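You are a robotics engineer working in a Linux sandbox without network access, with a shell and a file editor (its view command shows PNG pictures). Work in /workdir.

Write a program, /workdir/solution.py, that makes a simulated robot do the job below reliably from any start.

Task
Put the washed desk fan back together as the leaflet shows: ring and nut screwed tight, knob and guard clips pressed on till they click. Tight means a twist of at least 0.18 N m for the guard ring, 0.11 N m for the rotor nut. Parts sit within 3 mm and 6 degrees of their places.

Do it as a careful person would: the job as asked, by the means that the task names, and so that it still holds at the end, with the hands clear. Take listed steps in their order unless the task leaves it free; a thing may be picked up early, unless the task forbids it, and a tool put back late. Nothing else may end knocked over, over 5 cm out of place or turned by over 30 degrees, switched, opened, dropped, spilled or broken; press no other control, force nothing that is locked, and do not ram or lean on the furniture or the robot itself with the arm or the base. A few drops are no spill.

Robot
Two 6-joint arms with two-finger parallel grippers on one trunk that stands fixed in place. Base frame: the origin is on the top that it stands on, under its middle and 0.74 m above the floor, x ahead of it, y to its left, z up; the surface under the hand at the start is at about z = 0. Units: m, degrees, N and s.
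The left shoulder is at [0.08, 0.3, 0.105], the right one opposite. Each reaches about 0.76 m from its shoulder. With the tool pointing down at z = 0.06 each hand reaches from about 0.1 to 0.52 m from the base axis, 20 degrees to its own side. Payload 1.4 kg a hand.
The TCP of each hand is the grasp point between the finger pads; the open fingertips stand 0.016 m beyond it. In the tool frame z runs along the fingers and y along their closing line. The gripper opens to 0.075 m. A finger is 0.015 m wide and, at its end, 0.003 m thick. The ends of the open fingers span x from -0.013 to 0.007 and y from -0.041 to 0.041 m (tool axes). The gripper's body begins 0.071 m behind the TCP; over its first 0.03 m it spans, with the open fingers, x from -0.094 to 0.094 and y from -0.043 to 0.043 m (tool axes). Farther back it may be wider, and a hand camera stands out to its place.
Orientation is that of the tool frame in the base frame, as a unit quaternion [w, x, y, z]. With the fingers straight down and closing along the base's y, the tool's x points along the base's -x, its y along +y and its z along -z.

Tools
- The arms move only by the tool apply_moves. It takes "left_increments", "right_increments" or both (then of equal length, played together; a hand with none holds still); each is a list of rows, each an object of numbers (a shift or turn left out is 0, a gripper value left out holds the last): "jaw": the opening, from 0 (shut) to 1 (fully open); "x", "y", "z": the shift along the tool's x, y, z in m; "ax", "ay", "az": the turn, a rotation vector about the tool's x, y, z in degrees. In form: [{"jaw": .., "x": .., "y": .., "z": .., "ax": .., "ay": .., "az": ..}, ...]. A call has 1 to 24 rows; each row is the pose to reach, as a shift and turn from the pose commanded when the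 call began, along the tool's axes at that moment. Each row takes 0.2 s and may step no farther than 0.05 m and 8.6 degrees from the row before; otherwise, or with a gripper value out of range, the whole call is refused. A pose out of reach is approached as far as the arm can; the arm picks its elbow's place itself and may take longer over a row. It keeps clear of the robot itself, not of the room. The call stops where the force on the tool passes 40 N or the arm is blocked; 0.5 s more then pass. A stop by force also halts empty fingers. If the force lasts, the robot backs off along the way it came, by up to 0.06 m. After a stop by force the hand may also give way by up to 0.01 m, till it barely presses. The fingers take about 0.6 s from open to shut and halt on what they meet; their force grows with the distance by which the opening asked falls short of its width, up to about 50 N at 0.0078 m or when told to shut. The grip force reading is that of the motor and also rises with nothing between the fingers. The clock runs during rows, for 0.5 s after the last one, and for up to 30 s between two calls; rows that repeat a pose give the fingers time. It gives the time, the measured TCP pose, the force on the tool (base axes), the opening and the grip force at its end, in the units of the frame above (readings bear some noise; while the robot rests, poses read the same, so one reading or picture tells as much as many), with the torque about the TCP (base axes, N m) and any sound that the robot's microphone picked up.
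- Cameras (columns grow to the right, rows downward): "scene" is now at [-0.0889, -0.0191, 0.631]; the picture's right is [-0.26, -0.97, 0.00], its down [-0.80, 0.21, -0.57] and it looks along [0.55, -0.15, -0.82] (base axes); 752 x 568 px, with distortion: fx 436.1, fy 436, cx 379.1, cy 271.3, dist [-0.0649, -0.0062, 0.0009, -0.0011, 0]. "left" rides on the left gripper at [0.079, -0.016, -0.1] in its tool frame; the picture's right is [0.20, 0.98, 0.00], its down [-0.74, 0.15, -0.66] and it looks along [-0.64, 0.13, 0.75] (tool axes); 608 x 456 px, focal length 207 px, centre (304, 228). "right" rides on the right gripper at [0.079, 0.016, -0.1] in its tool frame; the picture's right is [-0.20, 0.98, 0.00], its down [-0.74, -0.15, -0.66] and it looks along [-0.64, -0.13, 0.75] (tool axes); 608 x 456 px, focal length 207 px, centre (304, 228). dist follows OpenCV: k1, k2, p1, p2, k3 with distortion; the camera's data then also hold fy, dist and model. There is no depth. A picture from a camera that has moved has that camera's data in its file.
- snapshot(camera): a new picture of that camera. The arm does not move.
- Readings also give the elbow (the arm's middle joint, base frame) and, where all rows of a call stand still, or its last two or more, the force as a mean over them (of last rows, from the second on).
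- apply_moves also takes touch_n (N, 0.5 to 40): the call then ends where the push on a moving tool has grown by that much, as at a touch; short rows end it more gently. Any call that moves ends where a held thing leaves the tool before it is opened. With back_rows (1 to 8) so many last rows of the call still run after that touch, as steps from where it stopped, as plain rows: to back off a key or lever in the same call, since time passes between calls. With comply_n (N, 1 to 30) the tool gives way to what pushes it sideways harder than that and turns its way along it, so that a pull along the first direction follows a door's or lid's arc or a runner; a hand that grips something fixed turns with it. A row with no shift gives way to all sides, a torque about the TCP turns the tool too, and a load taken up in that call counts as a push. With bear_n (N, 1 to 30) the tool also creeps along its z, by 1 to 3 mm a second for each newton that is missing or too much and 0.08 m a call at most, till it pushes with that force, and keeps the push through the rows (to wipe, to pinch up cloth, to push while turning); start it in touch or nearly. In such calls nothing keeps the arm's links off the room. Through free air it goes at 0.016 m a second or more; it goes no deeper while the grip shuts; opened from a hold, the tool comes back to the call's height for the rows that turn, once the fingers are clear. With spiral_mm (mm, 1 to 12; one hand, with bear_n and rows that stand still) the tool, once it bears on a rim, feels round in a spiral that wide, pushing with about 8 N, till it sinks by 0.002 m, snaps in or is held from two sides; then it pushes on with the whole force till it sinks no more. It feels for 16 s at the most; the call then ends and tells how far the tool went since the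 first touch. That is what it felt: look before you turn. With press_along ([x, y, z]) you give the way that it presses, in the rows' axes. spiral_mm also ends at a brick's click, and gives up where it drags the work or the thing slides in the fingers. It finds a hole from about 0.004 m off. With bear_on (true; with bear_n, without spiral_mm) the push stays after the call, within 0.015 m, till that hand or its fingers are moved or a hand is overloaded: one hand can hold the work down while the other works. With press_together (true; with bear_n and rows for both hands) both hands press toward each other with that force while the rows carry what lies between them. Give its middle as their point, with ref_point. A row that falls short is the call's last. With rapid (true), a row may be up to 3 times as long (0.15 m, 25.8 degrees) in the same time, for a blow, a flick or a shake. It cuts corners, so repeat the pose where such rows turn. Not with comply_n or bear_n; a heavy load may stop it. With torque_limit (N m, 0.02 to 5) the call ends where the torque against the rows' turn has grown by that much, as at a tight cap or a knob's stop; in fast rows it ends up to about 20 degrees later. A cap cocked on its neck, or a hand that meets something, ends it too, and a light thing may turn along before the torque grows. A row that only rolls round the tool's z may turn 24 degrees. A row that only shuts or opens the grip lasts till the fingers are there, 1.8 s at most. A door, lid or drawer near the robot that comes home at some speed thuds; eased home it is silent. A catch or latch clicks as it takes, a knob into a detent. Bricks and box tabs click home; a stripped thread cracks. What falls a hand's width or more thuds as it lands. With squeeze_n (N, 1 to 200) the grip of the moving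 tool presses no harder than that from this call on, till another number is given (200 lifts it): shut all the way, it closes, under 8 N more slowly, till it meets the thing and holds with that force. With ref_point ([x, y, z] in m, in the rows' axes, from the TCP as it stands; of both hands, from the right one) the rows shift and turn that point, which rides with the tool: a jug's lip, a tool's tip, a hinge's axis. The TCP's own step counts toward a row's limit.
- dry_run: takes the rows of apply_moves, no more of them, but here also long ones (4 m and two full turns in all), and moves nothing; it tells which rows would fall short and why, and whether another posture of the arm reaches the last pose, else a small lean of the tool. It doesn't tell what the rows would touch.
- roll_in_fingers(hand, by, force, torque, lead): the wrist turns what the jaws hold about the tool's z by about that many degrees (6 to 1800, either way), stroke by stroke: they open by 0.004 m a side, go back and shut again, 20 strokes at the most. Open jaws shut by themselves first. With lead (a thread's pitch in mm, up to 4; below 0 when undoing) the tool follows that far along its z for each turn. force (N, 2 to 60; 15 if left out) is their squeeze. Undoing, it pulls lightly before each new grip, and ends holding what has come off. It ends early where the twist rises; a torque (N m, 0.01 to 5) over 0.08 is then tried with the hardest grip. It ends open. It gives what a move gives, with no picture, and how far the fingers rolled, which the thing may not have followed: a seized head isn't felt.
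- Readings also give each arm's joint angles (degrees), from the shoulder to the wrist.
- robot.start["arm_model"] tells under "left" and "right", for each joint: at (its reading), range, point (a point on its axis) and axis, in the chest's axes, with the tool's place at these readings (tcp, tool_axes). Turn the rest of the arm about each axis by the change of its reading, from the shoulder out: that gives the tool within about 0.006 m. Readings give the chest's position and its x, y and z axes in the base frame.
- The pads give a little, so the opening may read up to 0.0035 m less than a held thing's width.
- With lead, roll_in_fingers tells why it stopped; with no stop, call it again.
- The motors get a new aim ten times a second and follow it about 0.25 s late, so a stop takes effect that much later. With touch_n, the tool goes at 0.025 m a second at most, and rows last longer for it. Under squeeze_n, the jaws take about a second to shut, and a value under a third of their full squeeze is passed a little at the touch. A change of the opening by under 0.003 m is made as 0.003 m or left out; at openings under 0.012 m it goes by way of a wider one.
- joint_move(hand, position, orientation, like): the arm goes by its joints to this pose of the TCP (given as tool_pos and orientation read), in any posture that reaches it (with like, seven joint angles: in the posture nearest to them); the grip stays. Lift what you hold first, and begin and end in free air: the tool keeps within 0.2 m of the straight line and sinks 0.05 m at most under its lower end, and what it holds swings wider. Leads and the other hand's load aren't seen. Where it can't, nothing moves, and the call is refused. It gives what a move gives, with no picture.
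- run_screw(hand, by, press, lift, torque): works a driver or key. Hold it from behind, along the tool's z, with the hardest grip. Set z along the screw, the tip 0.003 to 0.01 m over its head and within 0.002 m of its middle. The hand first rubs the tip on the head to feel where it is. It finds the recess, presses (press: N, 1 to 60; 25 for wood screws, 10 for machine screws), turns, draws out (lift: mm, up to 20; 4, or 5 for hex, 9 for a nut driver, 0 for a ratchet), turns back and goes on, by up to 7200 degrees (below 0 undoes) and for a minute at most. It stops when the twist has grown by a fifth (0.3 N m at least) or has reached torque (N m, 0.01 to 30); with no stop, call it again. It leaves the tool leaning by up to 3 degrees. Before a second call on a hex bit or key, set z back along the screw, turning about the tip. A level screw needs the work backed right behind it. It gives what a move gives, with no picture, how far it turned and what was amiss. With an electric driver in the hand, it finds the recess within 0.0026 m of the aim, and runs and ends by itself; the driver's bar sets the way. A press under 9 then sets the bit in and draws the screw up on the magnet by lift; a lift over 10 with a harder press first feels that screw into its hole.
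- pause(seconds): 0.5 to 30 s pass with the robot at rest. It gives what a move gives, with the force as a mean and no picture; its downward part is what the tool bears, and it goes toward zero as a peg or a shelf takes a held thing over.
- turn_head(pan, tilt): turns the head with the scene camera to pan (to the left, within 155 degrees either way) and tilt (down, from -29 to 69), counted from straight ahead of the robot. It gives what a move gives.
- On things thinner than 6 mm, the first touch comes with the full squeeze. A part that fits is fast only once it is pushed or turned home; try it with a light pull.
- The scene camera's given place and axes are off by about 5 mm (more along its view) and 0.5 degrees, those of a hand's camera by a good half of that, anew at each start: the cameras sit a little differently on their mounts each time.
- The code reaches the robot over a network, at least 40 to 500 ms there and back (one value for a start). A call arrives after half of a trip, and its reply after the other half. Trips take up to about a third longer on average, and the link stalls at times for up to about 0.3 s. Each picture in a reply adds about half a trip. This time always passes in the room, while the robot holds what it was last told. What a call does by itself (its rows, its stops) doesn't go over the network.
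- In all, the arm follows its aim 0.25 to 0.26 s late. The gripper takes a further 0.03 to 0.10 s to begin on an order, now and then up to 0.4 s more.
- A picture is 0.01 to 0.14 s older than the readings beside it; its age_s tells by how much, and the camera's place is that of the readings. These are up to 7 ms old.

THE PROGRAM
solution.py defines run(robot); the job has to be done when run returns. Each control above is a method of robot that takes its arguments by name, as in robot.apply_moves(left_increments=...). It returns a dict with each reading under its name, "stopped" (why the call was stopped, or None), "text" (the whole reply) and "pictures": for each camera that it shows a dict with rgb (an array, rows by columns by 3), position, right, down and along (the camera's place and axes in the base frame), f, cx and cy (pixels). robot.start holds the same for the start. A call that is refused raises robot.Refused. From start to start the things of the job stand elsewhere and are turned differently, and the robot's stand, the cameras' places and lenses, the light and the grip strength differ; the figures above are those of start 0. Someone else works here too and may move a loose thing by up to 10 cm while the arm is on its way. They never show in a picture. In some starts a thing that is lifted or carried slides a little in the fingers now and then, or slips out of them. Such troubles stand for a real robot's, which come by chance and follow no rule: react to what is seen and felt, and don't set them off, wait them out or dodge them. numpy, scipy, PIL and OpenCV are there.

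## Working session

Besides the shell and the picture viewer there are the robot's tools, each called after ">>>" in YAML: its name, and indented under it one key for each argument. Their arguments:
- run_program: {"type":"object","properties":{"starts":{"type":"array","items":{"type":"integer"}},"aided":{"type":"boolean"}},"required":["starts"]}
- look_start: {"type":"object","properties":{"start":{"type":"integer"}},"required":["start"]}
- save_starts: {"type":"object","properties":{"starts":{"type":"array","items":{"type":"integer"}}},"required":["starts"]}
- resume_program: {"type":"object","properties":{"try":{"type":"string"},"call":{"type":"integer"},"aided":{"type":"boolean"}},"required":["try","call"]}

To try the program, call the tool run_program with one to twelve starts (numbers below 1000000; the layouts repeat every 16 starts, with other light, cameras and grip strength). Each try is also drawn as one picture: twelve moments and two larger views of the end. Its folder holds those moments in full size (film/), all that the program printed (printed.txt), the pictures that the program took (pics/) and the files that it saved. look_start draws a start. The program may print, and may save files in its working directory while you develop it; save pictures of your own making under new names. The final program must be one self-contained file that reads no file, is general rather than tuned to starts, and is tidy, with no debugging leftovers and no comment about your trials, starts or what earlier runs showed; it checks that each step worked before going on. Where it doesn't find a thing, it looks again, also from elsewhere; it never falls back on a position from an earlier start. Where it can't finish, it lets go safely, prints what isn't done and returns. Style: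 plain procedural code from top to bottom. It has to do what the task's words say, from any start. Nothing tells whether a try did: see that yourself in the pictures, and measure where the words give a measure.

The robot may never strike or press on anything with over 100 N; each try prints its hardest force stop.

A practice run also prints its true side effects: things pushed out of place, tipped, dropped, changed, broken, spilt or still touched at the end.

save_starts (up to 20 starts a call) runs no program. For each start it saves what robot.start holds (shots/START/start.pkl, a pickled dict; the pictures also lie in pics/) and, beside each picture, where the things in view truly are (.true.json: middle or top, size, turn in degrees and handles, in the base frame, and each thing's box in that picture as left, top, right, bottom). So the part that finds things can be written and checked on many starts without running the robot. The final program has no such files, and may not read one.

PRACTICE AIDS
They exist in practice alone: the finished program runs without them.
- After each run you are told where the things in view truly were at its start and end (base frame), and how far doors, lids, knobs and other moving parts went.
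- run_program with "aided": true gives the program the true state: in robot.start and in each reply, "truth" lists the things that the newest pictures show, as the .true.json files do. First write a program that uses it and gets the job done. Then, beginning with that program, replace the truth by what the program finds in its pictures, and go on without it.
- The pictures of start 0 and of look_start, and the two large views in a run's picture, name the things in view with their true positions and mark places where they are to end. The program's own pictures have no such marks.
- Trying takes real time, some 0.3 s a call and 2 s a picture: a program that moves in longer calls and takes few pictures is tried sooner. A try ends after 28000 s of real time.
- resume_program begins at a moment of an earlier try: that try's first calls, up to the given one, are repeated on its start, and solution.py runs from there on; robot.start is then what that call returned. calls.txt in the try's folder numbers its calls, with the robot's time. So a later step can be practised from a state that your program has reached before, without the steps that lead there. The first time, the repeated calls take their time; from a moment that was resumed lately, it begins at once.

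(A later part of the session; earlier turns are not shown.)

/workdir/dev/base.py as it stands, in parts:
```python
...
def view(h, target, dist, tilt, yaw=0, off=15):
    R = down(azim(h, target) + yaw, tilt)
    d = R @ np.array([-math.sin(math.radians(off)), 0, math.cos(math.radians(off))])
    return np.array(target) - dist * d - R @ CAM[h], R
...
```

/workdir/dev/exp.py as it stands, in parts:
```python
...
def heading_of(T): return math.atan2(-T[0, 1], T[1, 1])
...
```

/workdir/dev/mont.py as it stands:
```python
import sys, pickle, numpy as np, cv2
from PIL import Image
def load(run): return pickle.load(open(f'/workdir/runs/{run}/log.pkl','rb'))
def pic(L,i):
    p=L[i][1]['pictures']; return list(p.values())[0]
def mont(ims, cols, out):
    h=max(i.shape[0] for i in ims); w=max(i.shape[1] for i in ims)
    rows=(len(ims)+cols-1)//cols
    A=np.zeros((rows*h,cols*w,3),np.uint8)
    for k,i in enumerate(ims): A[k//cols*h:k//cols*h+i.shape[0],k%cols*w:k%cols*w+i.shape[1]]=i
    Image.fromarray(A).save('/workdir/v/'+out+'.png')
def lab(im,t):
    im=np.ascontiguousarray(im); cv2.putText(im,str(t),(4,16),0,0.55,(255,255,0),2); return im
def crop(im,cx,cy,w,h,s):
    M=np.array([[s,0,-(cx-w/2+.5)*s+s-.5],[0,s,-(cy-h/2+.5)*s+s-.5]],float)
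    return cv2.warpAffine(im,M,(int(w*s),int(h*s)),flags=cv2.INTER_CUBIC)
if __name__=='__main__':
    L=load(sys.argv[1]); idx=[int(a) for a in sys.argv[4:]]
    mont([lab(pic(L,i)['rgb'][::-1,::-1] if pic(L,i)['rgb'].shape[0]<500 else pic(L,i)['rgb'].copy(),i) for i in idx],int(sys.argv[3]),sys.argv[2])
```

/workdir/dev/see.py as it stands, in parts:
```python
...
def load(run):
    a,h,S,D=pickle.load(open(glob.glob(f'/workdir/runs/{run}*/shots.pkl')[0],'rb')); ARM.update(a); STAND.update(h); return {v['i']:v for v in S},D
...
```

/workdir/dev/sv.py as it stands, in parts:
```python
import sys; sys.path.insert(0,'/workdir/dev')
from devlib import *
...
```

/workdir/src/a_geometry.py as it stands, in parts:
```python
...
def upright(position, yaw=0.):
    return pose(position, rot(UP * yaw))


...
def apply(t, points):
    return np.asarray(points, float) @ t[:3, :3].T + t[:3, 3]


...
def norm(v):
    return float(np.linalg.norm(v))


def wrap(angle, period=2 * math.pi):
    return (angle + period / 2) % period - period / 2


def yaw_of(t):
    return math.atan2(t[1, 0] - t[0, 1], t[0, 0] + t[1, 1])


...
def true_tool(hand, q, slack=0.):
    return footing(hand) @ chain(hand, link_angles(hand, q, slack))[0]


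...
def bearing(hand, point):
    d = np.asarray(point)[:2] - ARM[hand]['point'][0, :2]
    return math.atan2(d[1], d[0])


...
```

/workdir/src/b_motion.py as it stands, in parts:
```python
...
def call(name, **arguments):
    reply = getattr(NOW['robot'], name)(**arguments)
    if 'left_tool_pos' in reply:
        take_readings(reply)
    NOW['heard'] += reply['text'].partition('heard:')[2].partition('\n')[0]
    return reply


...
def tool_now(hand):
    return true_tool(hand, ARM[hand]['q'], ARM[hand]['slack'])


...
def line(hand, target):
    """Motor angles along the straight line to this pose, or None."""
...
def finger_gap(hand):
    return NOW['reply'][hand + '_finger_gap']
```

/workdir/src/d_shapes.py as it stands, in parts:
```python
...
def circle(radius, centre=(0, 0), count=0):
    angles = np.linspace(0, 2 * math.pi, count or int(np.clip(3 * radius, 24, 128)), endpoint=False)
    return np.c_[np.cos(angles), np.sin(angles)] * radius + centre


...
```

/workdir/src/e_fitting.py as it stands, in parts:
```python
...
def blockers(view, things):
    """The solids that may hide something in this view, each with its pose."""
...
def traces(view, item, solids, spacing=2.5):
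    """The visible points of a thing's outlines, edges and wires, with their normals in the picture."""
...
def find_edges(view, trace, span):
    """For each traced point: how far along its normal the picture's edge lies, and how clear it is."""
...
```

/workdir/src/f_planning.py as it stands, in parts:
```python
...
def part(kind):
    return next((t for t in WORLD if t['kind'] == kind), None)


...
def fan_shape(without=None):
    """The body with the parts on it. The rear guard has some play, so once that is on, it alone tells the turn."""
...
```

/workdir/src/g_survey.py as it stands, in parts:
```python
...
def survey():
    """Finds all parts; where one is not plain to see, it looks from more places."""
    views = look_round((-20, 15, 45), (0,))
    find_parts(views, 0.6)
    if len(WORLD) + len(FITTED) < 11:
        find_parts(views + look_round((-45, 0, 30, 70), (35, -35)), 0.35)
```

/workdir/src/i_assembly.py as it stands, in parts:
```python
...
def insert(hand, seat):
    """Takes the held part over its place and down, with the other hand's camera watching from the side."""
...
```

```bash
cd /workdir && cat dev/exp.py; python -c "
import pickle
a,s,now,views,cal,T=pickle.load(open('runs/032_start122/survey.pkl','rb'))
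for t in T: print(t)
"
```

```text
from devlib import *
def examine(h, item, hd=None, tag='look', **kw):
    top = apply(item['pose'], [0, 0, item['shape']['posts'][:, 3].max() * 0.7]); big = item['shape']['posts'][:, 2].max() > 0.05
    hd = bearing(h, top) if hd is None else hd; V = []
    for yaw in (-0.7 * np.sign(wrap(hd - bearing(h, top)) + 1e-3), 0.):
        if travel(h, posture(h, top, hd + yaw, 0.25, (0.025, 0, 0.12) if big else (0.005, 0, 0.085))): V.append(look(h))
    return refit(V, [item], tag, **{'up': 0.7 * MM, 'lean': 0.2 * DEG, **kw})
def choose(h, item, seats, lift, tilts=range(0, 40, 4), want=10):
    kind = item['kind']; balls = hand_balls(h, GRIPS[kind][3] * MM); room = surroundings(h, [item]); room2 = surroundings(h, [item, part('body')] if kind in ('ring', 'rotor', 'nut', 'body') else [item]); best = []
    folds = item['shape']['folds']
    for tilt in tilts:
        for hd in range(0, 360, 10):
            if kind == 'rear guard' and abs(wrap(hd, 90)) > 20: continue
            G = grip_on(kind, hd * DEG, tilt * DEG); T = item['pose'] @ G
            rel = wrap(hd * DEG + yaw_of(item['pose']) - bearing(h, T[:3, 3]))
            if abs(rel) > 100 * DEG: continue
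            e1 = ease(h, T, 0.04, room, balls)
            if e1 <= 0: continue
            for seat in seats:
                if folds: turns = [k * 2 * math.pi / folds for k in range(folds)]
                else: turns = [bearing(h, seat[:3, 3]) - yaw_of(seat) - hd * DEG + a * DEG for a in (0, -25, 25, -50, 50, -75, 75)]
                for a in turns:
                    S = seat @ upright((0, 0, 0), a); T2 = S @ G; rel2 = wrap(hd * DEG + yaw_of(S) - bearing(h, T2[:3, 3]))
                    if abs(rel2) > 100 * DEG: continue
                    e2 = ease(h, T2, lift, room2, balls)
                    best.append((min(e1, e2) + 0.1 * (e1 + e2) - 0.05 * abs(rel) - 0.05 * abs(rel2) - 0.004 * abs(tilt - want), len(best), hd, tilt, G, S, rel, rel2, e1, e2))
                    if e2 >= 1 and not folds: break
    b = max(best); print(' choose', kind, 'score %.2f tilt %d rel %.0f %.0f ease %.2f %.2f' % (b[0], b[3], b[6] / DEG, b[7] / DEG, b[8], b[9]))
    return b[4], b[5]
def heading_of(T): return math.atan2(-T[0, 1], T[1, 1])
def take(h, item, G, squeeze=None):
    set_jaw(h, GRIPS[item['kind']][3] * MM)
    T = item['pose'] @ G
    ok = travel(h, motor_angles(h, raised(T, 0.035 if item['kind'] != 'body' else 0.05)))
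    before = yaw_of(item['pose'])
    refit([look(h)], [item], 'above', across=2 * MM, up=0.5 * MM, srch=False)
    if item['fits'] < 0.3:
        park(h); r = call('snapshot', camera='scene')
        item['pose'] = min((true_pose(t) for t in r['truth'] if NAMES.get(t['name']) == item['kind']), key=lambda p: norm(gap(p, item['pose'])[:3])); return False
    T = item['pose'] @ G
    ok = ok, glide(h, raised(T, 0.003)), settle(h, T, PINCH, across=0.8 * MM, up=0.8 * MM)
    g = set_jaw(h, 0, squeeze); T = tool_now(h)
    item['grip'] = inv(T) @ item['pose']; ARM[h]['load'] = item
    print(' take', ok, 'gap %.1f' % (g * 1e3), NOW['reply'][h + '_grip_force'], 'grip err', gap(inv(G), item['grip'])[:3] * 1e3); return True
def carried(h):
    item = ARM[h]['load']; item['pose'] = tool_now(h) @ item['grip']; return item
def measure(h, tag, obs=True, across=2 * MM):
    item = carried(h); b = part('body'); V = [look(h)] + ([look(other_hand(h))] if obs else [])
    item['axes'] = tool_now(h)[:3, :3]; item['doubt'] = np.array([across, 0.5 * MM, across, 0.7 * DEG, 2 * DEG, 0.7 * DEG]); b['doubt'] = np.array([3 * MM, 3 * MM, 2 * MM, 0.3 * DEG, 0.3 * DEG, 1 * DEG])
    if item['shape']['folds']: item['doubt'] = np.array([across, across, across, 2 * DEG, 2 * DEG, 2 * DEG])
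    vs = fit(V, [item, b], others_of(item, b), spans=(4, 3, 2.2, 1.5, 1, 0.7), sways=[RIGID, LOOSE]); del item['axes']
    for v in vs: show(v, [item, b], others_of(item, b), tag)
    old = item['grip']; item['grip'] = inv(tool_now(h)) @ item['pose']
    print(' meas', tag, 'd%d' % (len(DRAWN) - 1), 'rel', ps(inv(b['pose']) @ item['pose']), 'f %.2f %.2f n %d' % (item['fits'], b['fits'], item['seen']), 'dgrip', gap(old, item['grip'])[:3] * 1e3, 'sd', np.sqrt(np.diag(item['spread'])[:3]) * 1e3, 'sway', [np.round(gap(a['pose'], c['pose'])[:3] * 1e3, 1) for a, c in zip(V[1:], vs[1:])])
    return inv(b['pose']) @ item['pose']
def goal_for(h, rel, want):
    """tool pose that takes the held part from rel to want (both in the body's frame)"""
    item = ARM[h]['load']; b = part('body')['pose']; T = tool_now(h); P = T @ item['grip']
    step = gap(b @ rel, b @ want)
    if not item['shape']['folds']: step[3:] = np.cross((b @ rel)[:3, 2], UP)
    return nudged(P, step) @ inv(item['grip'])
def press(h, f, n=4, f0=0):
    item = carried(h); q = ARM[h]['q']; P = item['pose'][:3, 3]
    ok = drive(h, [q] * (n + 1), pushes=[pushing(h, f0 + (f - f0) * min(1, (k + 1) / n), P) for k in range(n + 1)])
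    return ok
def pos(h): return carried(h)['pose'][:3, 3] * 1e3
def attach(item, rel):
    b = part('body'); b['shape'] = joined(b['shape'], item['shape'], rel); WORLD[:] = others_of(item); NOW.setdefault('seated', []).append((item['kind'], rel))

def move_body(h, spot):
    b = part('body'); examine(h, b)
    G, S = choose(h, b, [spot], 0.02, want=16)
    take(h, b, G)
    F = np.array([0, 0, 8, 0, 0, 0]); T = tool_now(h)
    for goal in (raised(T, 0.02), raised(S @ G, 0.02)):
        P = paced(h, line(h, goal), 0.012); drive(h, P, pushes=[F] * len(P))
    P = paced(h, line(h, raised(S @ G, -0.002)), 0.005); drive(h, P, pushes=[F * (1 - k / (len(P) - 1)) for k in range(len(P))])
    carried(h); set_jaw(h, 0.05); ARM[h]['load'] = None; glide(h, raised(tool_now(h), 0.065))
    b['pose'] = upright([*b['pose'][:2, 3], 0], yaw_of(b['pose']))
    examine(h, b); tell('body'); park(h)
def eye(h): return apply(tool_now(h), ARM[h]['camera'][:3, 3])
def let_go(h, lift=0.05):
    item = carried(h); set_jaw(h, GRIPS[item['kind']][3] * MM); ARM[h]['load'] = None; glide(h, raised(tool_now(h), lift))

def bring(h, item, want, entry, lift=0.015, tilts=range(0, 40, 4), tilt=10, size=0.008, swing=(0,)):
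    b = part('body'); park(other_hand(h))
    for _ in range(3):
        examine(h, item)
        G, S = choose(h, item, [b['pose'] @ want], entry - want[2, 3] + lift + 0.005, tilts, tilt)
        if take(h, item, G): break
    want = inv(b['pose']) @ S
    glide(h, raised(tool_now(h), 0.04))
    top = raised(S, entry - want[2, 3])
    ok = travel(h, motor_angles(h, raised(top @ inv(item['grip']), lift)))
    Q = [motor_angles(h, spun(S @ G, S[:3, 3], a * DEG)) for a in swing]
    print(ok, watch_point(other_hand(h), top[:3, 3], eye(h), size, [q for q in Q if q is not None]))
    return want
def align(h, want, entry, off=(0, 0), hover=0.005, n=2):
    item = ARM[h]['load']; W = pose([want[0, 3] + off[0] * MM, want[1, 3] + off[1] * MM, entry], want[:3, :3])
    for i in range(n):
        rel = measure(h, 'hover'); k = len(LOG); settle(h, goal_for(h, rel, W), item['grip'][:3, 3], across=0.55 * MM, up=2 * MM, turn=1.5 * DEG, hover=hover, tries=4)
def relpos(h): return (inv(part('body')['pose']) @ carried(h)['pose'])[:3, 3] * 1e3
def taps(h, want, entry, offs, depth=0.012):
    item = ARM[h]['load']
    for off in offs:
        W = pose([want[0, 3] + off[0] * MM, want[1, 3] + off[1] * MM, entry], want[:3, :3]); k = len(LOG)
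        settle(h, goal_for(h, inv(part('body')['pose']) @ carried(h)['pose'], W), item['grip'][:3, 3], across=0.55 * MM, up=2 * MM, turn=1.5 * DEG, hover=0.005, tries=4); k = len(LOG) - k
        quiet(measure, h, 'tap')
        p = relpos(h); way = inv(part('body')['pose'])[:3, :3] @ dip_way(h, item['grip'][:3, 3])[0]; at = p + way * (p[2] - entry * 1e3) - want[:3, 3] * 1e3
        q0 = ARM[h]['q']; dip(h, item['grip'][:3, 3], depth + p[2] * MM - entry); p = relpos(h)
        print('off', off, k, 'at', at[:2], '->', p[:2] - want[:2, 3] * 1e3, 'z %.1f' % p[2], 'yaw %.1f' % (yaw_of(item['pose'] @ np.eye(4)) / DEG - yaw_of(part('body')['pose']) / DEG), NOW['reply'][h + '_ft_force'], sound())
        drive(h, paced(h, [ARM[h]['q'], q0], 0.005))
def quiet(f, *a, **k):
    import io, contextlib
    with contextlib.redirect_stdout(io.StringIO()): return f(*a, **k)

def twist(h): return -NOW['reply'][h + '_wrist_torque'][2]
def spun(T, centre, a, dz=0.): return raised(upright(centre, a) @ pose(-np.array(centre)) @ T, dz)
def turn(h, centre, angle, dz=0., push=4., stride=0.03, T=None, f0=None):
    T = tool_now(h) if T is None else T; C = [ARM[h]['q']]; n = math.ceil(abs(angle) / (8 * DEG))
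    for k in range(1, n + 1):
        C.append(motor_angles(h, spun(T, centre, angle * k / n, dz * k / n), C[-1]))
        if margin(h, C[-1]) < 0.5 * DEG: print('turn limited at', k, n); C.pop(); break
    P = paced(h, C, stride)
    F = [np.r_[-push * UP, np.cross(centre - true_tool(h, q)[:3, 3], -push * UP)] for q in P]
    return drive(h, P, pushes=F)
def ranges(h, kind, place, tilts=range(8, 40, 4)):
    room, balls = surroundings(h, [ARM[h]['load']] + [t for t in WORLD if t['kind'] == kind]), hand_balls(h, GRIPS[kind][3] * MM)[8:]
    balls = balls[balls[:, 2] < -0.015]
    out = []
    for tilt in tilts:
        ok = [a for a in range(-120, 121, 5) if ease(h, pose(place[:3, 3]) @ grip_on(kind, bearing(h, place[:3, 3]) + a * DEG, tilt * DEG), 0.002, room, balls) > 0.35]
        out.append((tilt, min(ok, default=0), max(ok, default=0), len(ok) * 5 - 5))
    print(out)
def tr(*name):
    r=call('snapshot',camera='scene'); return ' '.join('%s z%.1f yaw %.0f'%(NAMES[t['name']],t['foot_top_z'][0]*1e3,t['yaw']) for t in r['truth'] if NAMES.get(t['name']) in name)
{'name': 'desk fan body', 'centre': [0.423, -0.152, 0.084], 'size': [0.141, 0.208, 0.168], 'yaw': -82.0, 'tilt': 0, 'foot_top_z': [0.0, 0.168]}
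{'name': 'rear guard', 'centre': [0.441, 0.268, 0.036], 'size': [0.178, 0.178, 0.062], 'yaw': -99.0, 'tilt': 0, 'foot_top_z': [0.005, 0.067]}
{'name': 'fan rotor', 'centre': [0.304, -0.379, 0.02], 'size': [0.146, 0.146, 0.03], 'yaw': -55.0, 'tilt': 0, 'foot_top_z': [0.005, 0.035]}
{'name': 'front guard', 'centre': [0.447, -0.532, 0.029], 'size': [0.178, 0.178, 0.048], 'yaw': -90.0, 'tilt': 0, 'foot_top_z': [0.005, 0.053]}
{'name': 'speed knob', 'centre': [0.217, -0.002, 0.008], 'size': [0.026, 0.026, 0.016], 'yaw': 21.0, 'tilt': 0, 'foot_top_z': [0.0, 0.016]}
{'name': 'guard ring', 'centre': [0.498, -0.014, 0.006], 'size': [0.042, 0.042, 0.012], 'yaw': 117.0, 'tilt': 0, 'foot_top_z': [0.0, 0.012]}
{'name': 'rotor nut', 'centre': [0.261, 0.268, 0.015], 'size': [0.028, 0.028, 0.02], 'yaw': -10.0, 'tilt': 0, 'foot_top_z': [0.005, 0.025]}
{'name': 'guard clip', 'centre': [0.213, 0.151, 0.008], 'size': [0.014, 0.014, 0.015], 'yaw': -59.0, 'tilt': 0, 'foot_top_z': [0.0, 0.015]}
{'name': 'guard clip', 'centre': [0.287, 0.133, 0.013], 'size': [0.014, 0.014, 0.015], 'yaw': -9.0, 'tilt': 0, 'foot_top_z': [0.005, 0.02]}
{'name': 'guard clip', 'centre': [0.239, -0.654, 0.007], 'size': [0.014, 0.014, 0.015], 'yaw': -174.0, 'tilt': 87, 'foot_top_z': [-0.003, 0.018]}
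{'name': 'guard clip', 'centre': [0.276, -0.658, 0.007], 'size': [0.014, 0.014, 0.015], 'yaw': -1.0, 'tilt': 87, 'foot_top_z': [-0.003, 0.018]}
{'name': 'left fan tray', 'centre': [0.385, 0.175, 0.006], 'size': [0.33, 0.32, 0.011], 'yaw': -90.0, 'tilt': 0, 'foot_top_z': [0.0, 0.011]}
{'name': 'right fan tray', 'centre': [0.385, -0.465, 0.006], 'size': [0.33, 0.32, 0.011], 'yaw': -90.0, 'tilt': 0, 'foot_top_z': [0.0, 0.011]}
{'name': 'daisy t-shirt', 'centre': [0.332, 0.487, 0.044], 'corners': [[0.257, 0.55, 0.061], [0.261, 0.397, 0.003], [0.48, 0.422, 0.007], [0.433, 0.571, 0.002]], 'top_z': 0.144, 'own_corners': [[0.34, 0.393, 0.003], [0.314, 0.497, 0.002], [0.461, 0.406, 0.012], [0.273, 0.418, 0.001]], 'lies_open': 0.12, 'neck': [0.364, 0.597, 0.005]}
{'name': 'desk fan leaflet', 'centre': [0.647, -0.145, 0.133], 'size': [0.42, 0.193, 0.265], 'yaw': -90.0, 'tilt': 0, 'foot_top_z': [0.0, 0.265]}
```

```bash
cd /workdir && mkdir -p dev/old && git mv -k dev/exp.py dev/old/ 2>/dev/null; mv dev/exp.py dev/old/ 2>/dev/null; cp dev/devlib.py dev/old/devlib.py
cat > dev/devlib.py <<'EOF'
# development glue: loads src/*.py into one namespace and logs what it does
import glob, pickle, time, os, sys, traceback
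_SRC = os.environ.get('FAN_SRC', '/workdir/src')
for _f in sorted(glob.glob(_SRC + '/*.py')):
    exec(compile(open(_f).read(), _f, 'exec'), globals())
np.set_printoptions(precision=2, suppress=True, linewidth=200)
CALLS = [0]; DRAWN = []; SHOTS = {}; TRUTH = {}; OUT = [None]; REPLIES = []
NAMES = {'desk fan body': 'body', 'rear guard': 'rear guard', 'fan rotor': 'rotor', 'front guard': 'front guard', 'speed knob': 'knob', 'guard ring': 'ring', 'rotor nut': 'nut', 'guard clip': 'clip'}
def ncall(): return CALLS[0]
def log(*a):
    if OUT[0]: print('[%d %.0f]' % (ncall(), NOW['reply']['clock'] if 'reply' in NOW else 0), *a, file=OUT[0], flush=True)
def ps(t): return '(%.1f %.1f %.1f | %.1f %.1f %.1f)' % (*t[:3, 3] * 1000, math.asin(np.clip(-t[1, 2], -1, 1)) / DEG, math.asin(np.clip(t[0, 2], -1, 1)) / DEG, yaw_of(t) / DEG) + (' INV' if t[2, 2] < -0.5 else '')
def true_pose(t):
    y = t['yaw'] * DEG; p = np.array(t['centre']); p[2] = t['foot_top_z'][0]
    if t['name'] == 'desk fan body': y -= math.pi / 2; p[:2] -= 0.034 * np.array([math.cos(y), math.sin(y)])
    return upright(p, y)
def truly(kind, near):
    T = [t for t in TRUTH.get('now', []) if NAMES.get(t['name']) == kind]
    if not T: return ''
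    t = min(T, key=lambda t: norm(np.array(t['centre']) - near[:3, 3])); p = true_pose(t)
    return 'T(%.0f %.0f %.0f | tilt %s yaw %.0f)' % (*p[:3, 3] * 1e3, t.get('tilt'), yaw_of(p) / DEG)
class Logged:
    def __init__(s, robot): s._r = robot; s.start = robot.start; s.Refused = robot.Refused
    def __getattr__(s, n):
        def f(**kw):
            try: r = getattr(s._r, n)(**kw)
            except s.Refused as e:
                CALLS[0] += 1; log('REFUSED', n, e); raise
            CALLS[0] += 1
            if 'truth' in r and r.get('pictures'): TRUTH['now'] = r['truth']
            REPLIES.append((CALLS[0], n, {k: v for k, v in r.items() if k not in ('pictures', 'truth', 'text')}))
            odd = [l for l in r['text'].split('\n') if any(k in l.lower() for k in ('heard', 'stopped', 'reach', 'leant', 'left the', 'blocked', 'slid', 'slip'))]
            if odd or r['stopped']: log('  >>', n, r['stopped'], '|'.join(odd)[:300])
            return r
        return f
def hook(name, before=None, after=None, fail=None):
    f = globals()[name]
    def g(*a, **k):
        if before: before(*a, **k)
        try: r = f(*a, **k)
        except RuntimeError:
            if fail: fail(*a, **k)
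            raise
        if after: after(r, *a, **k)
        return r
    globals()[name] = g
def slim(v): return {k: x for k, x in v.items() if isinstance(k, str) and k not in ('smooth', 'marks', 'looks', 'matches', 'maps', 'rgb')}
def slim_thing(t): return {k: t[k] for k in ('kind', 'shape', 'pose', 'fits') if k in t}
def checkpoint(name):
    pickle.dump((ARM, STAND, WORLD, FITTED, FLOOR, {k: v for k, v in NOW.items() if k not in ('robot', 'reply')}, ncall()), open('ck_%d.pkl' % ncall(), 'wb'))
    log('CK', name, 'cpu %.0f' % time.process_time())
def load_state(path):
    a, s, w, fi, fl, n, c = pickle.load(open(path, 'rb'))
    ARM.update(a); STAND.update(s); WORLD[:] = w; FITTED[:] = fi; FLOOR.update(fl); NOW.update(n); CALLS[0] = c
    for t in WORLD + FITTED: t['shape'] = SHAPES[t['kind']]
    if part('body') is not None: part('body')['shape'] = fan_shape()
def restore(robot, run, c):
    load_state(glob.glob(f'/workdir/runs/{run}*/ck_{c}.pkl')[0])
    NOW['robot'] = robot; NOW['reply'] = robot.start
def save():
    pickle.dump((ARM, STAND, SHOTS, DRAWN, REPLIES), open('shots.pkl', 'wb'))
def dn(): return 'd%d' % (len(DRAWN) - 1)
def instrument():
    exec(open('/workdir/dev/hooks.py').read(), globals())
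def dev(robot, body=None):
    OUT[0] = open('log.txt', 'w'); instrument()
    try: (body or _run)(Logged(robot))
    except BaseException:
        log(traceback.format_exc()); print(traceback.format_exc()[-700:])
    finally: save()
_run = run
EOF
cat > dev/hooks.py <<'EOF'
def _shot(v, name): v['i'] = ncall(); SHOTS[ncall()] = slim(v)
hook('look', after=_shot)
hook('fit', after=lambda vs, views, things, others=(), **k: DRAWN.append(([slim(v) for v in vs], [slim_thing(t) for t in things], [slim_thing(t) for t in others])))
hook('need', before=lambda c, t: c or log('TROUBLE', t))
hook('attempt', before=lambda step, *a: (log('=====', *a), checkpoint(str(a))))
hook('calibrate', after=lambda n, v: log('calibrate', n.astype(int)))
hook('level_stand', after=lambda r, v: log('stand', ps(STAND['pose'])))
hook('find_parts', after=lambda r, *a: log('found', ' '.join('%s %.2f (%.0f %.0f)' % (t['kind'], t.get('merit', 0), *t['pose'][:2, 3] * 1e3) for t in WORLD), 'back %.2f' % FLOOR['back'], {h: round(v, 2) for h, v in FLOOR['side'].items()}))
_ex = lambda hand, item: log('examine', hand, item['kind'], ps(item['pose']), 'f%.2f' % item['fits'], truly(item['kind'], item['pose']), dn())
hook('examine', after=lambda r, *a: _ex(*a), fail=_ex)
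hook('find_fan', after=lambda r, *a: log('fan', ps(part('body')['pose']), 'f%.2f' % part('body')['fits'], dn()))
hook('work_spot', after=lambda r, f: log('spot', ps(r)))
def _ch(r, hand, item, goals, lift):
    if r[1] is None: return log('choose', hand, item['kind'], 'none')
    T, G = item['pose'] @ r[1], r[2] @ r[1]
    log('choose', hand, item['kind'], 'merit %.2f tilt %.0f aside %.0f %.0f' % (r[0], math.acos(-T[2, 2]) / DEG, wrap(heading_of(T) - bearing(hand, T[:3, 3])) / DEG, wrap(heading_of(G) - bearing(hand, G[:3, 3])) / DEG))
hook('choose', after=_ch)
hook('take', after=lambda r, hand, item, grip: log('take', hand, item['kind'], 'f%.2f gap %.1f' % (item['fits'], finger_gap(hand) * 1e3), 'grip err', gap(inv(grip), item['grip'])[:3] * 1e3, dn()),
     fail=lambda hand, item, grip: log('take failed f%.2f gap %.1f' % (item['fits'], finger_gap(hand) * 1e3), dn()))
_G = [None]
def _sl(hand, views, fan=None, **k):
    item = ARM[hand]['load']; g = gap(_G[0], item['grip'])
    log('  load', item['kind'], 'f%.2f' % item['fits'], 'dgrip', np.round(np.r_[g[:3] * 1e3, g[3:] / DEG], 1), *(['rel', ps(inv(fan['pose']) @ item['pose']), 'fan f%.2f' % fan['fits']] if fan else []), dn())
hook('see_load', before=lambda hand, *a, **k: _G.__setitem__(0, ARM[hand]['load']['grip'].copy()), after=lambda r, *a, **k: _sl(*a, **k), fail=_sl)
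hook('watch', after=lambda r, hand, s: log('watch', hand, r, 'dist %.0f' % (1e3 * norm(apply(tool_now(hand), ARM[hand]['camera'][:3, 3]) - s.mean(0)))))
hook('travel', after=lambda r, hand, q: r or log('no travel', hand, None if q is None else ps(true_tool(hand, q))))
hook('line_up', before=lambda hand, eyes, place, across: log('line_up', ps(place)))
hook('dip', after=lambda r, hand, p, d: log('  dip %.1f' % (d * 1e3), r, NOW['reply'][hand + '_ft_force']))
hook('press', after=lambda r, hand, a, b: log('  press', a, b, r, NOW['reply'][hand + '_ft_force'], 'z %.1f' % (tool_now(hand)[2, 3] * 1e3)))
def _in(views, item, height):
    log('inspect', item['kind'], ps(inv(part('body')['pose']) @ item['pose']), 'f%.2f' % item['fits'], truly(item['kind'], item['pose']), truly('body', item['pose']), dn())
hook('inspect', after=lambda r, *a: _in(*a), fail=_in)
hook('widest_stroke', after=lambda r, hand, item: log('stroke', hand, np.degrees(r)))
hook('twist', after=lambda r, hand: _TW.append('%.0f:%.2f' % (heading_of(tool_now(hand)) / DEG, r)))
_TW = []
def _sj(r, hand, opening):
    if _TW: log('  twists', ' '.join(dict.fromkeys(_TW)), 'turned', [round(t['turned'] / DEG) for t in WORLD if 'turned' in t]); _TW.clear()
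hook('set_jaw', after=_sj)
hook('turn_over', before=lambda hand, item: log('turn_over', hand, ps(item['pose'])))
hook('hand_across', before=lambda hand, item: log('hand_across', hand, ps(item['pose'])))
hook('put_down', before=lambda hand, tool: log('put_down', hand, ps(tool @ ARM[hand]['load']['grip'])))
EOF
cat > dev/see.py <<'EOF'
# see.py RUN cols size items...   item: d<k> = overlay of fit k (all its views), r<k> = the same without marks, or call[,cx,cy,w] of a shot
import sys; sys.path.insert(0,'/workdir/dev')
from devlib import *
import mont
from PIL import Image
def overlay(view, things, others=(), size=500, pad=14, span=3, box=None, marks=True, zoom=True):
    S=blockers(view,list(things)+list(others)); TR=[traces(view,t,S) for t in things]; TR=[t for t in TR if len(t['points'])]
    if not TR: return cv2.resize(view['rgb'][::-1,::-1],(size,size*3//4))
    P=np.vstack([t['pixels'] for t in (TR[:1] if zoom else TR)]); lo,hi=P.min(0)-pad,P.max(0)+pad; c=(lo+hi)/2; w=max((hi-lo).max()*(1.5 if zoom and len(TR)>1 else 1),70)
    s=size/w; M=np.array([[s,0,size/2-c[0]*s],[0,s,size/2-c[1]*s]])
    if view['name']!='scene': M=np.array([[-s,0,size/2+c[0]*s],[0,-s,size/2+c[1]*s]])
    im=cv2.warpAffine(view['rgb'],M,(size,size),flags=cv2.INTER_CUBIC)
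    for t in TR if marks else []:
        off,cl=find_edges(view,t,span)
        for p,n,o,c_ in zip(t['pixels'],t['normals'],off,cl):
            a=M@[*p,1]; b=M@[*(p+n*o),1]
            if c_>0.15: cv2.line(im,tuple((a*16).astype(int)),tuple((b*16).astype(int)),(255,0,255),1,cv2.LINE_AA,4)
            cv2.circle(im,tuple((a*16).astype(int)),18,(0,0,255) if c_>0.15 else (255,0,0),-1,cv2.LINE_AA,4)
    return im
def folder(run): return glob.glob(f'/workdir/runs/{run}*')[0] if '_' not in run else '/workdir/runs/'+run.replace('_','_start')
def load(run):
    a,h,S,D,R=pickle.load(open(folder(run)+'/shots.pkl','rb')); ARM.update(a); STAND.update(h); return S,D,R
def with_rgb(run,v):
    return dict(v,rgb=np.array(Image.open(folder(run)+'/pics/%03d_%s.png'%(v['i'],v['name'])).convert('RGB')))
if __name__=='__main__':
    run=sys.argv[1]; S,D,R=load(run); size=int(sys.argv[3]); ims=[]
    for a in sys.argv[4:]:
        if a[0] in 'drw':
            vs,t,o=D[int(a[1:])]
            for v in vs: ims.append(mont.lab(overlay(with_rgb(run,v),t,o,size,marks=a[0]!='r',zoom=a[0]!='w'),f"{a} #{v['i']} {v['name']} %.2f"%t[0].get('fits',0)))
        else:
            k,*c=a.split(','); v=with_rgb(run,S[int(k)]); im=v['rgb'] if v['name']=='scene' else v['rgb'][::-1,::-1]
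            if c: im=mont.crop(np.ascontiguousarray(im),int(c[0]),int(c[1]),int(c[2]),int(c[2]),size/int(c[2]))
            else: im=cv2.resize(im,(size,size*3//4),interpolation=cv2.INTER_AREA)
            ims.append(mont.lab(im,k))
    mont.mont(ims,int(sys.argv[2]),'a')
EOF
cat > solution.py <<'EOF'
import sys
sys.path.insert(0, '/workdir/dev')
import devlib
def run(robot):
    devlib.dev(robot)
EOF
python - <<'EOF'
import sys; sys.path.insert(0,'/workdir/dev')
import devlib
devlib.instrument()
print('ok')
EOF
cat > dev/lint.py <<'EOF'
import ast,glob,builtins,sys,symtable
src=''.join(open(f).read() for f in sorted(glob.glob('/workdir/src/*.py')))
tree=ast.parse(src); top=symtable.symtable(src,'s','exec'); defined={s.get_name() for s in top.get_symbols() if s.is_assigned() or s.is_imported() or s.is_namespace()}
used=set()
def walk(t):
    for s in t.get_symbols():
        if s.is_referenced() and (s.is_global() or t is top):
            used.add(s.get_name())
            if s.get_name() not in defined and not hasattr(builtins,s.get_name()): print('undefined',s.get_name(),'in',t.get_name())
        if t is not top and t.get_type()=='function' and s.is_local() and not s.is_referenced() and s.get_name() not in('_','.0') and not any(s.get_name() in c.get_frees() for c in t.get_children() if c.get_type()=='function'): print('unused local',s.get_name(),'in',t.get_name())
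    for c in t.get_children(): walk(c)
walk(top); print('unused',defined-used-{'run'})
names=[n.name for n in tree.body if isinstance(n,ast.FunctionDef)]; print('twice',{n for n in names if names.count(n)>1})
print(len(src.split('\n')),'lines; longest',max(map(len,src.split('\n'))))
EOF
python dev/lint.py
```

```text
ok
unused local jaw in play
unused local hand in paced
unused local stride in paced
unused local stops in paced
unused local wanted in settle
unused local side in square
unused local centre in lathe
unused local count in lathe
unused local one in spokes
unused local inset in base_outline
unused local z0 in rim
unused local z1 in rim
unused local tool in blockers
unused local spacing in traces
unused local k in genexpr
unused local things in others_of
unused local views in map_floor
unused local distance in close_views
unused local side in close_views
unused local turns in close_views
unused local radius in resting_poses
unused local x in resting_poses
unused local y in resting_poses
unused local lift in choose
unused local room in choose
unused local along in turn_over
unused local weight in place_body
unused local lever in press
unused local turned in arc
unused local rate in arc
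unused {'blade', 'on_level'}
twice set()
2021 lines; longest 144
```

>>> run_program:
  starts: [131,128]
  aided: true

```text
start 131: the program ran to its end; ended at 1964 s after 1017 calls; force stops 0; side effects: df clip3 is still touched; picture: runs/035_start131/film.png
truly, at the start (base frame, m): desk fan body middle [0.422, -0.052, 0.084], turned -90.0 degrees; rear guard middle [0.376, 0.378, 0.036], turned -179.0 degrees; fan rotor middle [0.304, -0.279, 0.02], turned -55.0 degrees; front guard middle [0.447, -0.432, 0.029], turned -90.0 degrees; speed knob middle [0.245, 0.217, 0.013], turned -8.0 degrees; guard ring middle [0.475, 0.165, 0.011], turned -90.0 degrees; rotor nut middle [0.407, 0.185, 0.015], turned -52.0 degrees; guard clip middle [0.202, 0.264, 0.007], turned 85.0 degrees; guard clip middle [0.329, 0.165, 0.013], turned 155.0 degrees; guard clip middle [0.464, -0.311, 0.013], turned 121.0 degrees; guard clip middle [0.327, -0.431, 0.013], turned -129.0 degrees; left fan tray middle [0.385, 0.275, 0.006], turned -90.0 degrees; right fan tray middle [0.385, -0.365, 0.006], turned -90.0 degrees; daisy t-shirt middle [0.332, 0.587, 0.044], its own corners (two of the hem, then the upper outer ends) [[0.34, 0.493, 0.003], [0.314, 0.597, 0.002], [0.461, 0.506, 0.012], [0.273, 0.518, 0.001]], the middle of its top edge [0.364, 0.697, 0.005], 12% lying open; desk fan leaflet middle [0.647, -0.045, 0.133], turned -90.0 degrees
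truly, at the end (base frame, m): desk fan body middle [0.234, 0.001, 0.084], turned -95.0 degrees; rear guard middle [0.268, -0.003, 0.136], turned 175.0 degrees; fan rotor middle [0.268, -0.003, 0.141], turned -6.0 degrees; front guard middle [0.267, -0.003, 0.177], turned -5.0 degrees; speed knob middle [0.157, 0.008, 0.03], turned -79.0 degrees; guard ring middle [0.268, -0.003, 0.115], turned -127.0 degrees; rotor nut middle [0.268, -0.003, 0.166], turned -78.0 degrees; guard clip middle [0.36, 0.34, 0.013], turned -164.0 degrees; guard clip middle [0.329, 0.165, 0.013], turned 155.0 degrees; guard clip middle [0.19, -0.068, 0.165], turned -55.0 degrees; left fan tray middle [0.385, 0.275, 0.006], turned -90.0 degrees; right fan tray middle [0.385, -0.365, 0.006], turned -90.0 degrees
Setback: cannot get a good grip on the clip.
Setback: cannot get a good grip on the clip.
Setback: no way to put the clip down.
Setback: row 2 steps farther than a row can; nothing moved.
Setback: row 1 steps farther than a row can; nothing moved.
Setback: row 1 steps farther than a row can; nothing moved.
Setback: row 1 steps farther than a row can; nothing moved.
Setback: row 1 steps farther than a row can; nothing moved.
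Setback: row 1 steps farther than a row can; nothing moved.
Setback: row 1 steps farther than a row can; nothing moved.
Not done: clip, clip, clip, clip.

start 128: the program ran to its end; ended at 680 s after 267 calls; force stops 0; side effects: df knob on the floor; picture: runs/035_start128/film.png
truly, at the start (base frame, m): desk fan body middle [0.319, -0.182, 0.084], turned 177.0 degrees; rear guard middle [0.379, 0.214, 0.036], turned -5.0 degrees; fan rotor middle [0.254, -0.429, 0.02], turned -55.0 degrees; front guard middle [0.397, -0.582, 0.029], turned -90.0 degrees; speed knob middle [0.16, 0.234, 0.008], turned -177.0 degrees; guard ring middle [0.454, -0.006, 0.011], turned 166.0 degrees; rotor nut middle [0.217, 0.205, 0.015], turned 7.0 degrees; guard clip middle [0.19, -0.029, 0.013], turned -86.0 degrees; guard clip middle [0.263, -0.015, 0.013], turned 134.0 degrees; guard clip middle [0.434, -0.431, 0.013], turned 179.0 degrees; guard clip middle [0.284, -0.596, 0.013], turned 58.0 degrees; daisy t-shirt middle [0.282, 0.437, 0.044], its own corners (two of the hem, then the upper outer ends) [[0.29, 0.343, 0.003], [0.264, 0.447, 0.002], [0.411, 0.356, 0.012], [0.223, 0.368, 0.001]], the middle of its top edge [0.314, 0.547, 0.005], 12% lying open; right fan tray middle [0.335, -0.515, 0.006], turned -90.0 degrees; left fan tray middle [0.335, 0.125, 0.006], turned -90.0 degrees
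truly, at the end (base frame, m): desk fan body middle [0.265, -0.17, 0.084], turned 177.0 degrees; rear guard middle [0.356, 0.182, 0.042], turned 13.0 degrees; fan rotor middle [0.254, -0.429, 0.02], turned -55.0 degrees; front guard middle [0.397, -0.582, 0.029], turned -90.0 degrees; speed knob middle [-0.353, -0.839, -0.727], turned -44.0 degrees; guard ring middle [0.417, 0.032, 0.027], turned -56.0 degrees; rotor nut middle [0.107, 0.192, 0.014], turned 70.0 degrees; guard clip middle [0.247, -0.051, 0.031], turned -6.0 degrees; guard clip middle [0.348, 0.093, 0.023], turned 56.0 degrees; guard clip middle [0.434, -0.431, 0.013], turned 179.0 degrees; guard clip middle [0.284, -0.596, 0.013], turned 58.0 degrees; daisy t-shirt middle [0.282, 0.437, 0.044], its own corners (two of the hem, then the upper outer ends) [[0.29, 0.343, 0.003], [0.264, 0.447, 0.002], [0.411, 0.356, 0.012], [0.223, 0.368, 0.001]], the middle of its top edge [0.314, 0.547, 0.005], 12% lying open; right fan tray middle [0.335, -0.515, 0.006], turned -90.0 degrees; left fan tray middle [0.321, 0.093, 0.016], turned -77.0 degrees
Setback: the knob has left the fingers.
Setback: the knob is not where it was seen.
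Setback: the knob is not where it was seen.
Setback: the knob is not where it was seen.
Setback: the knob is not where it was seen.
Not done: knob, rear guard, ring, rotor, nut, front guard, clip, clip, clip, clip.
```

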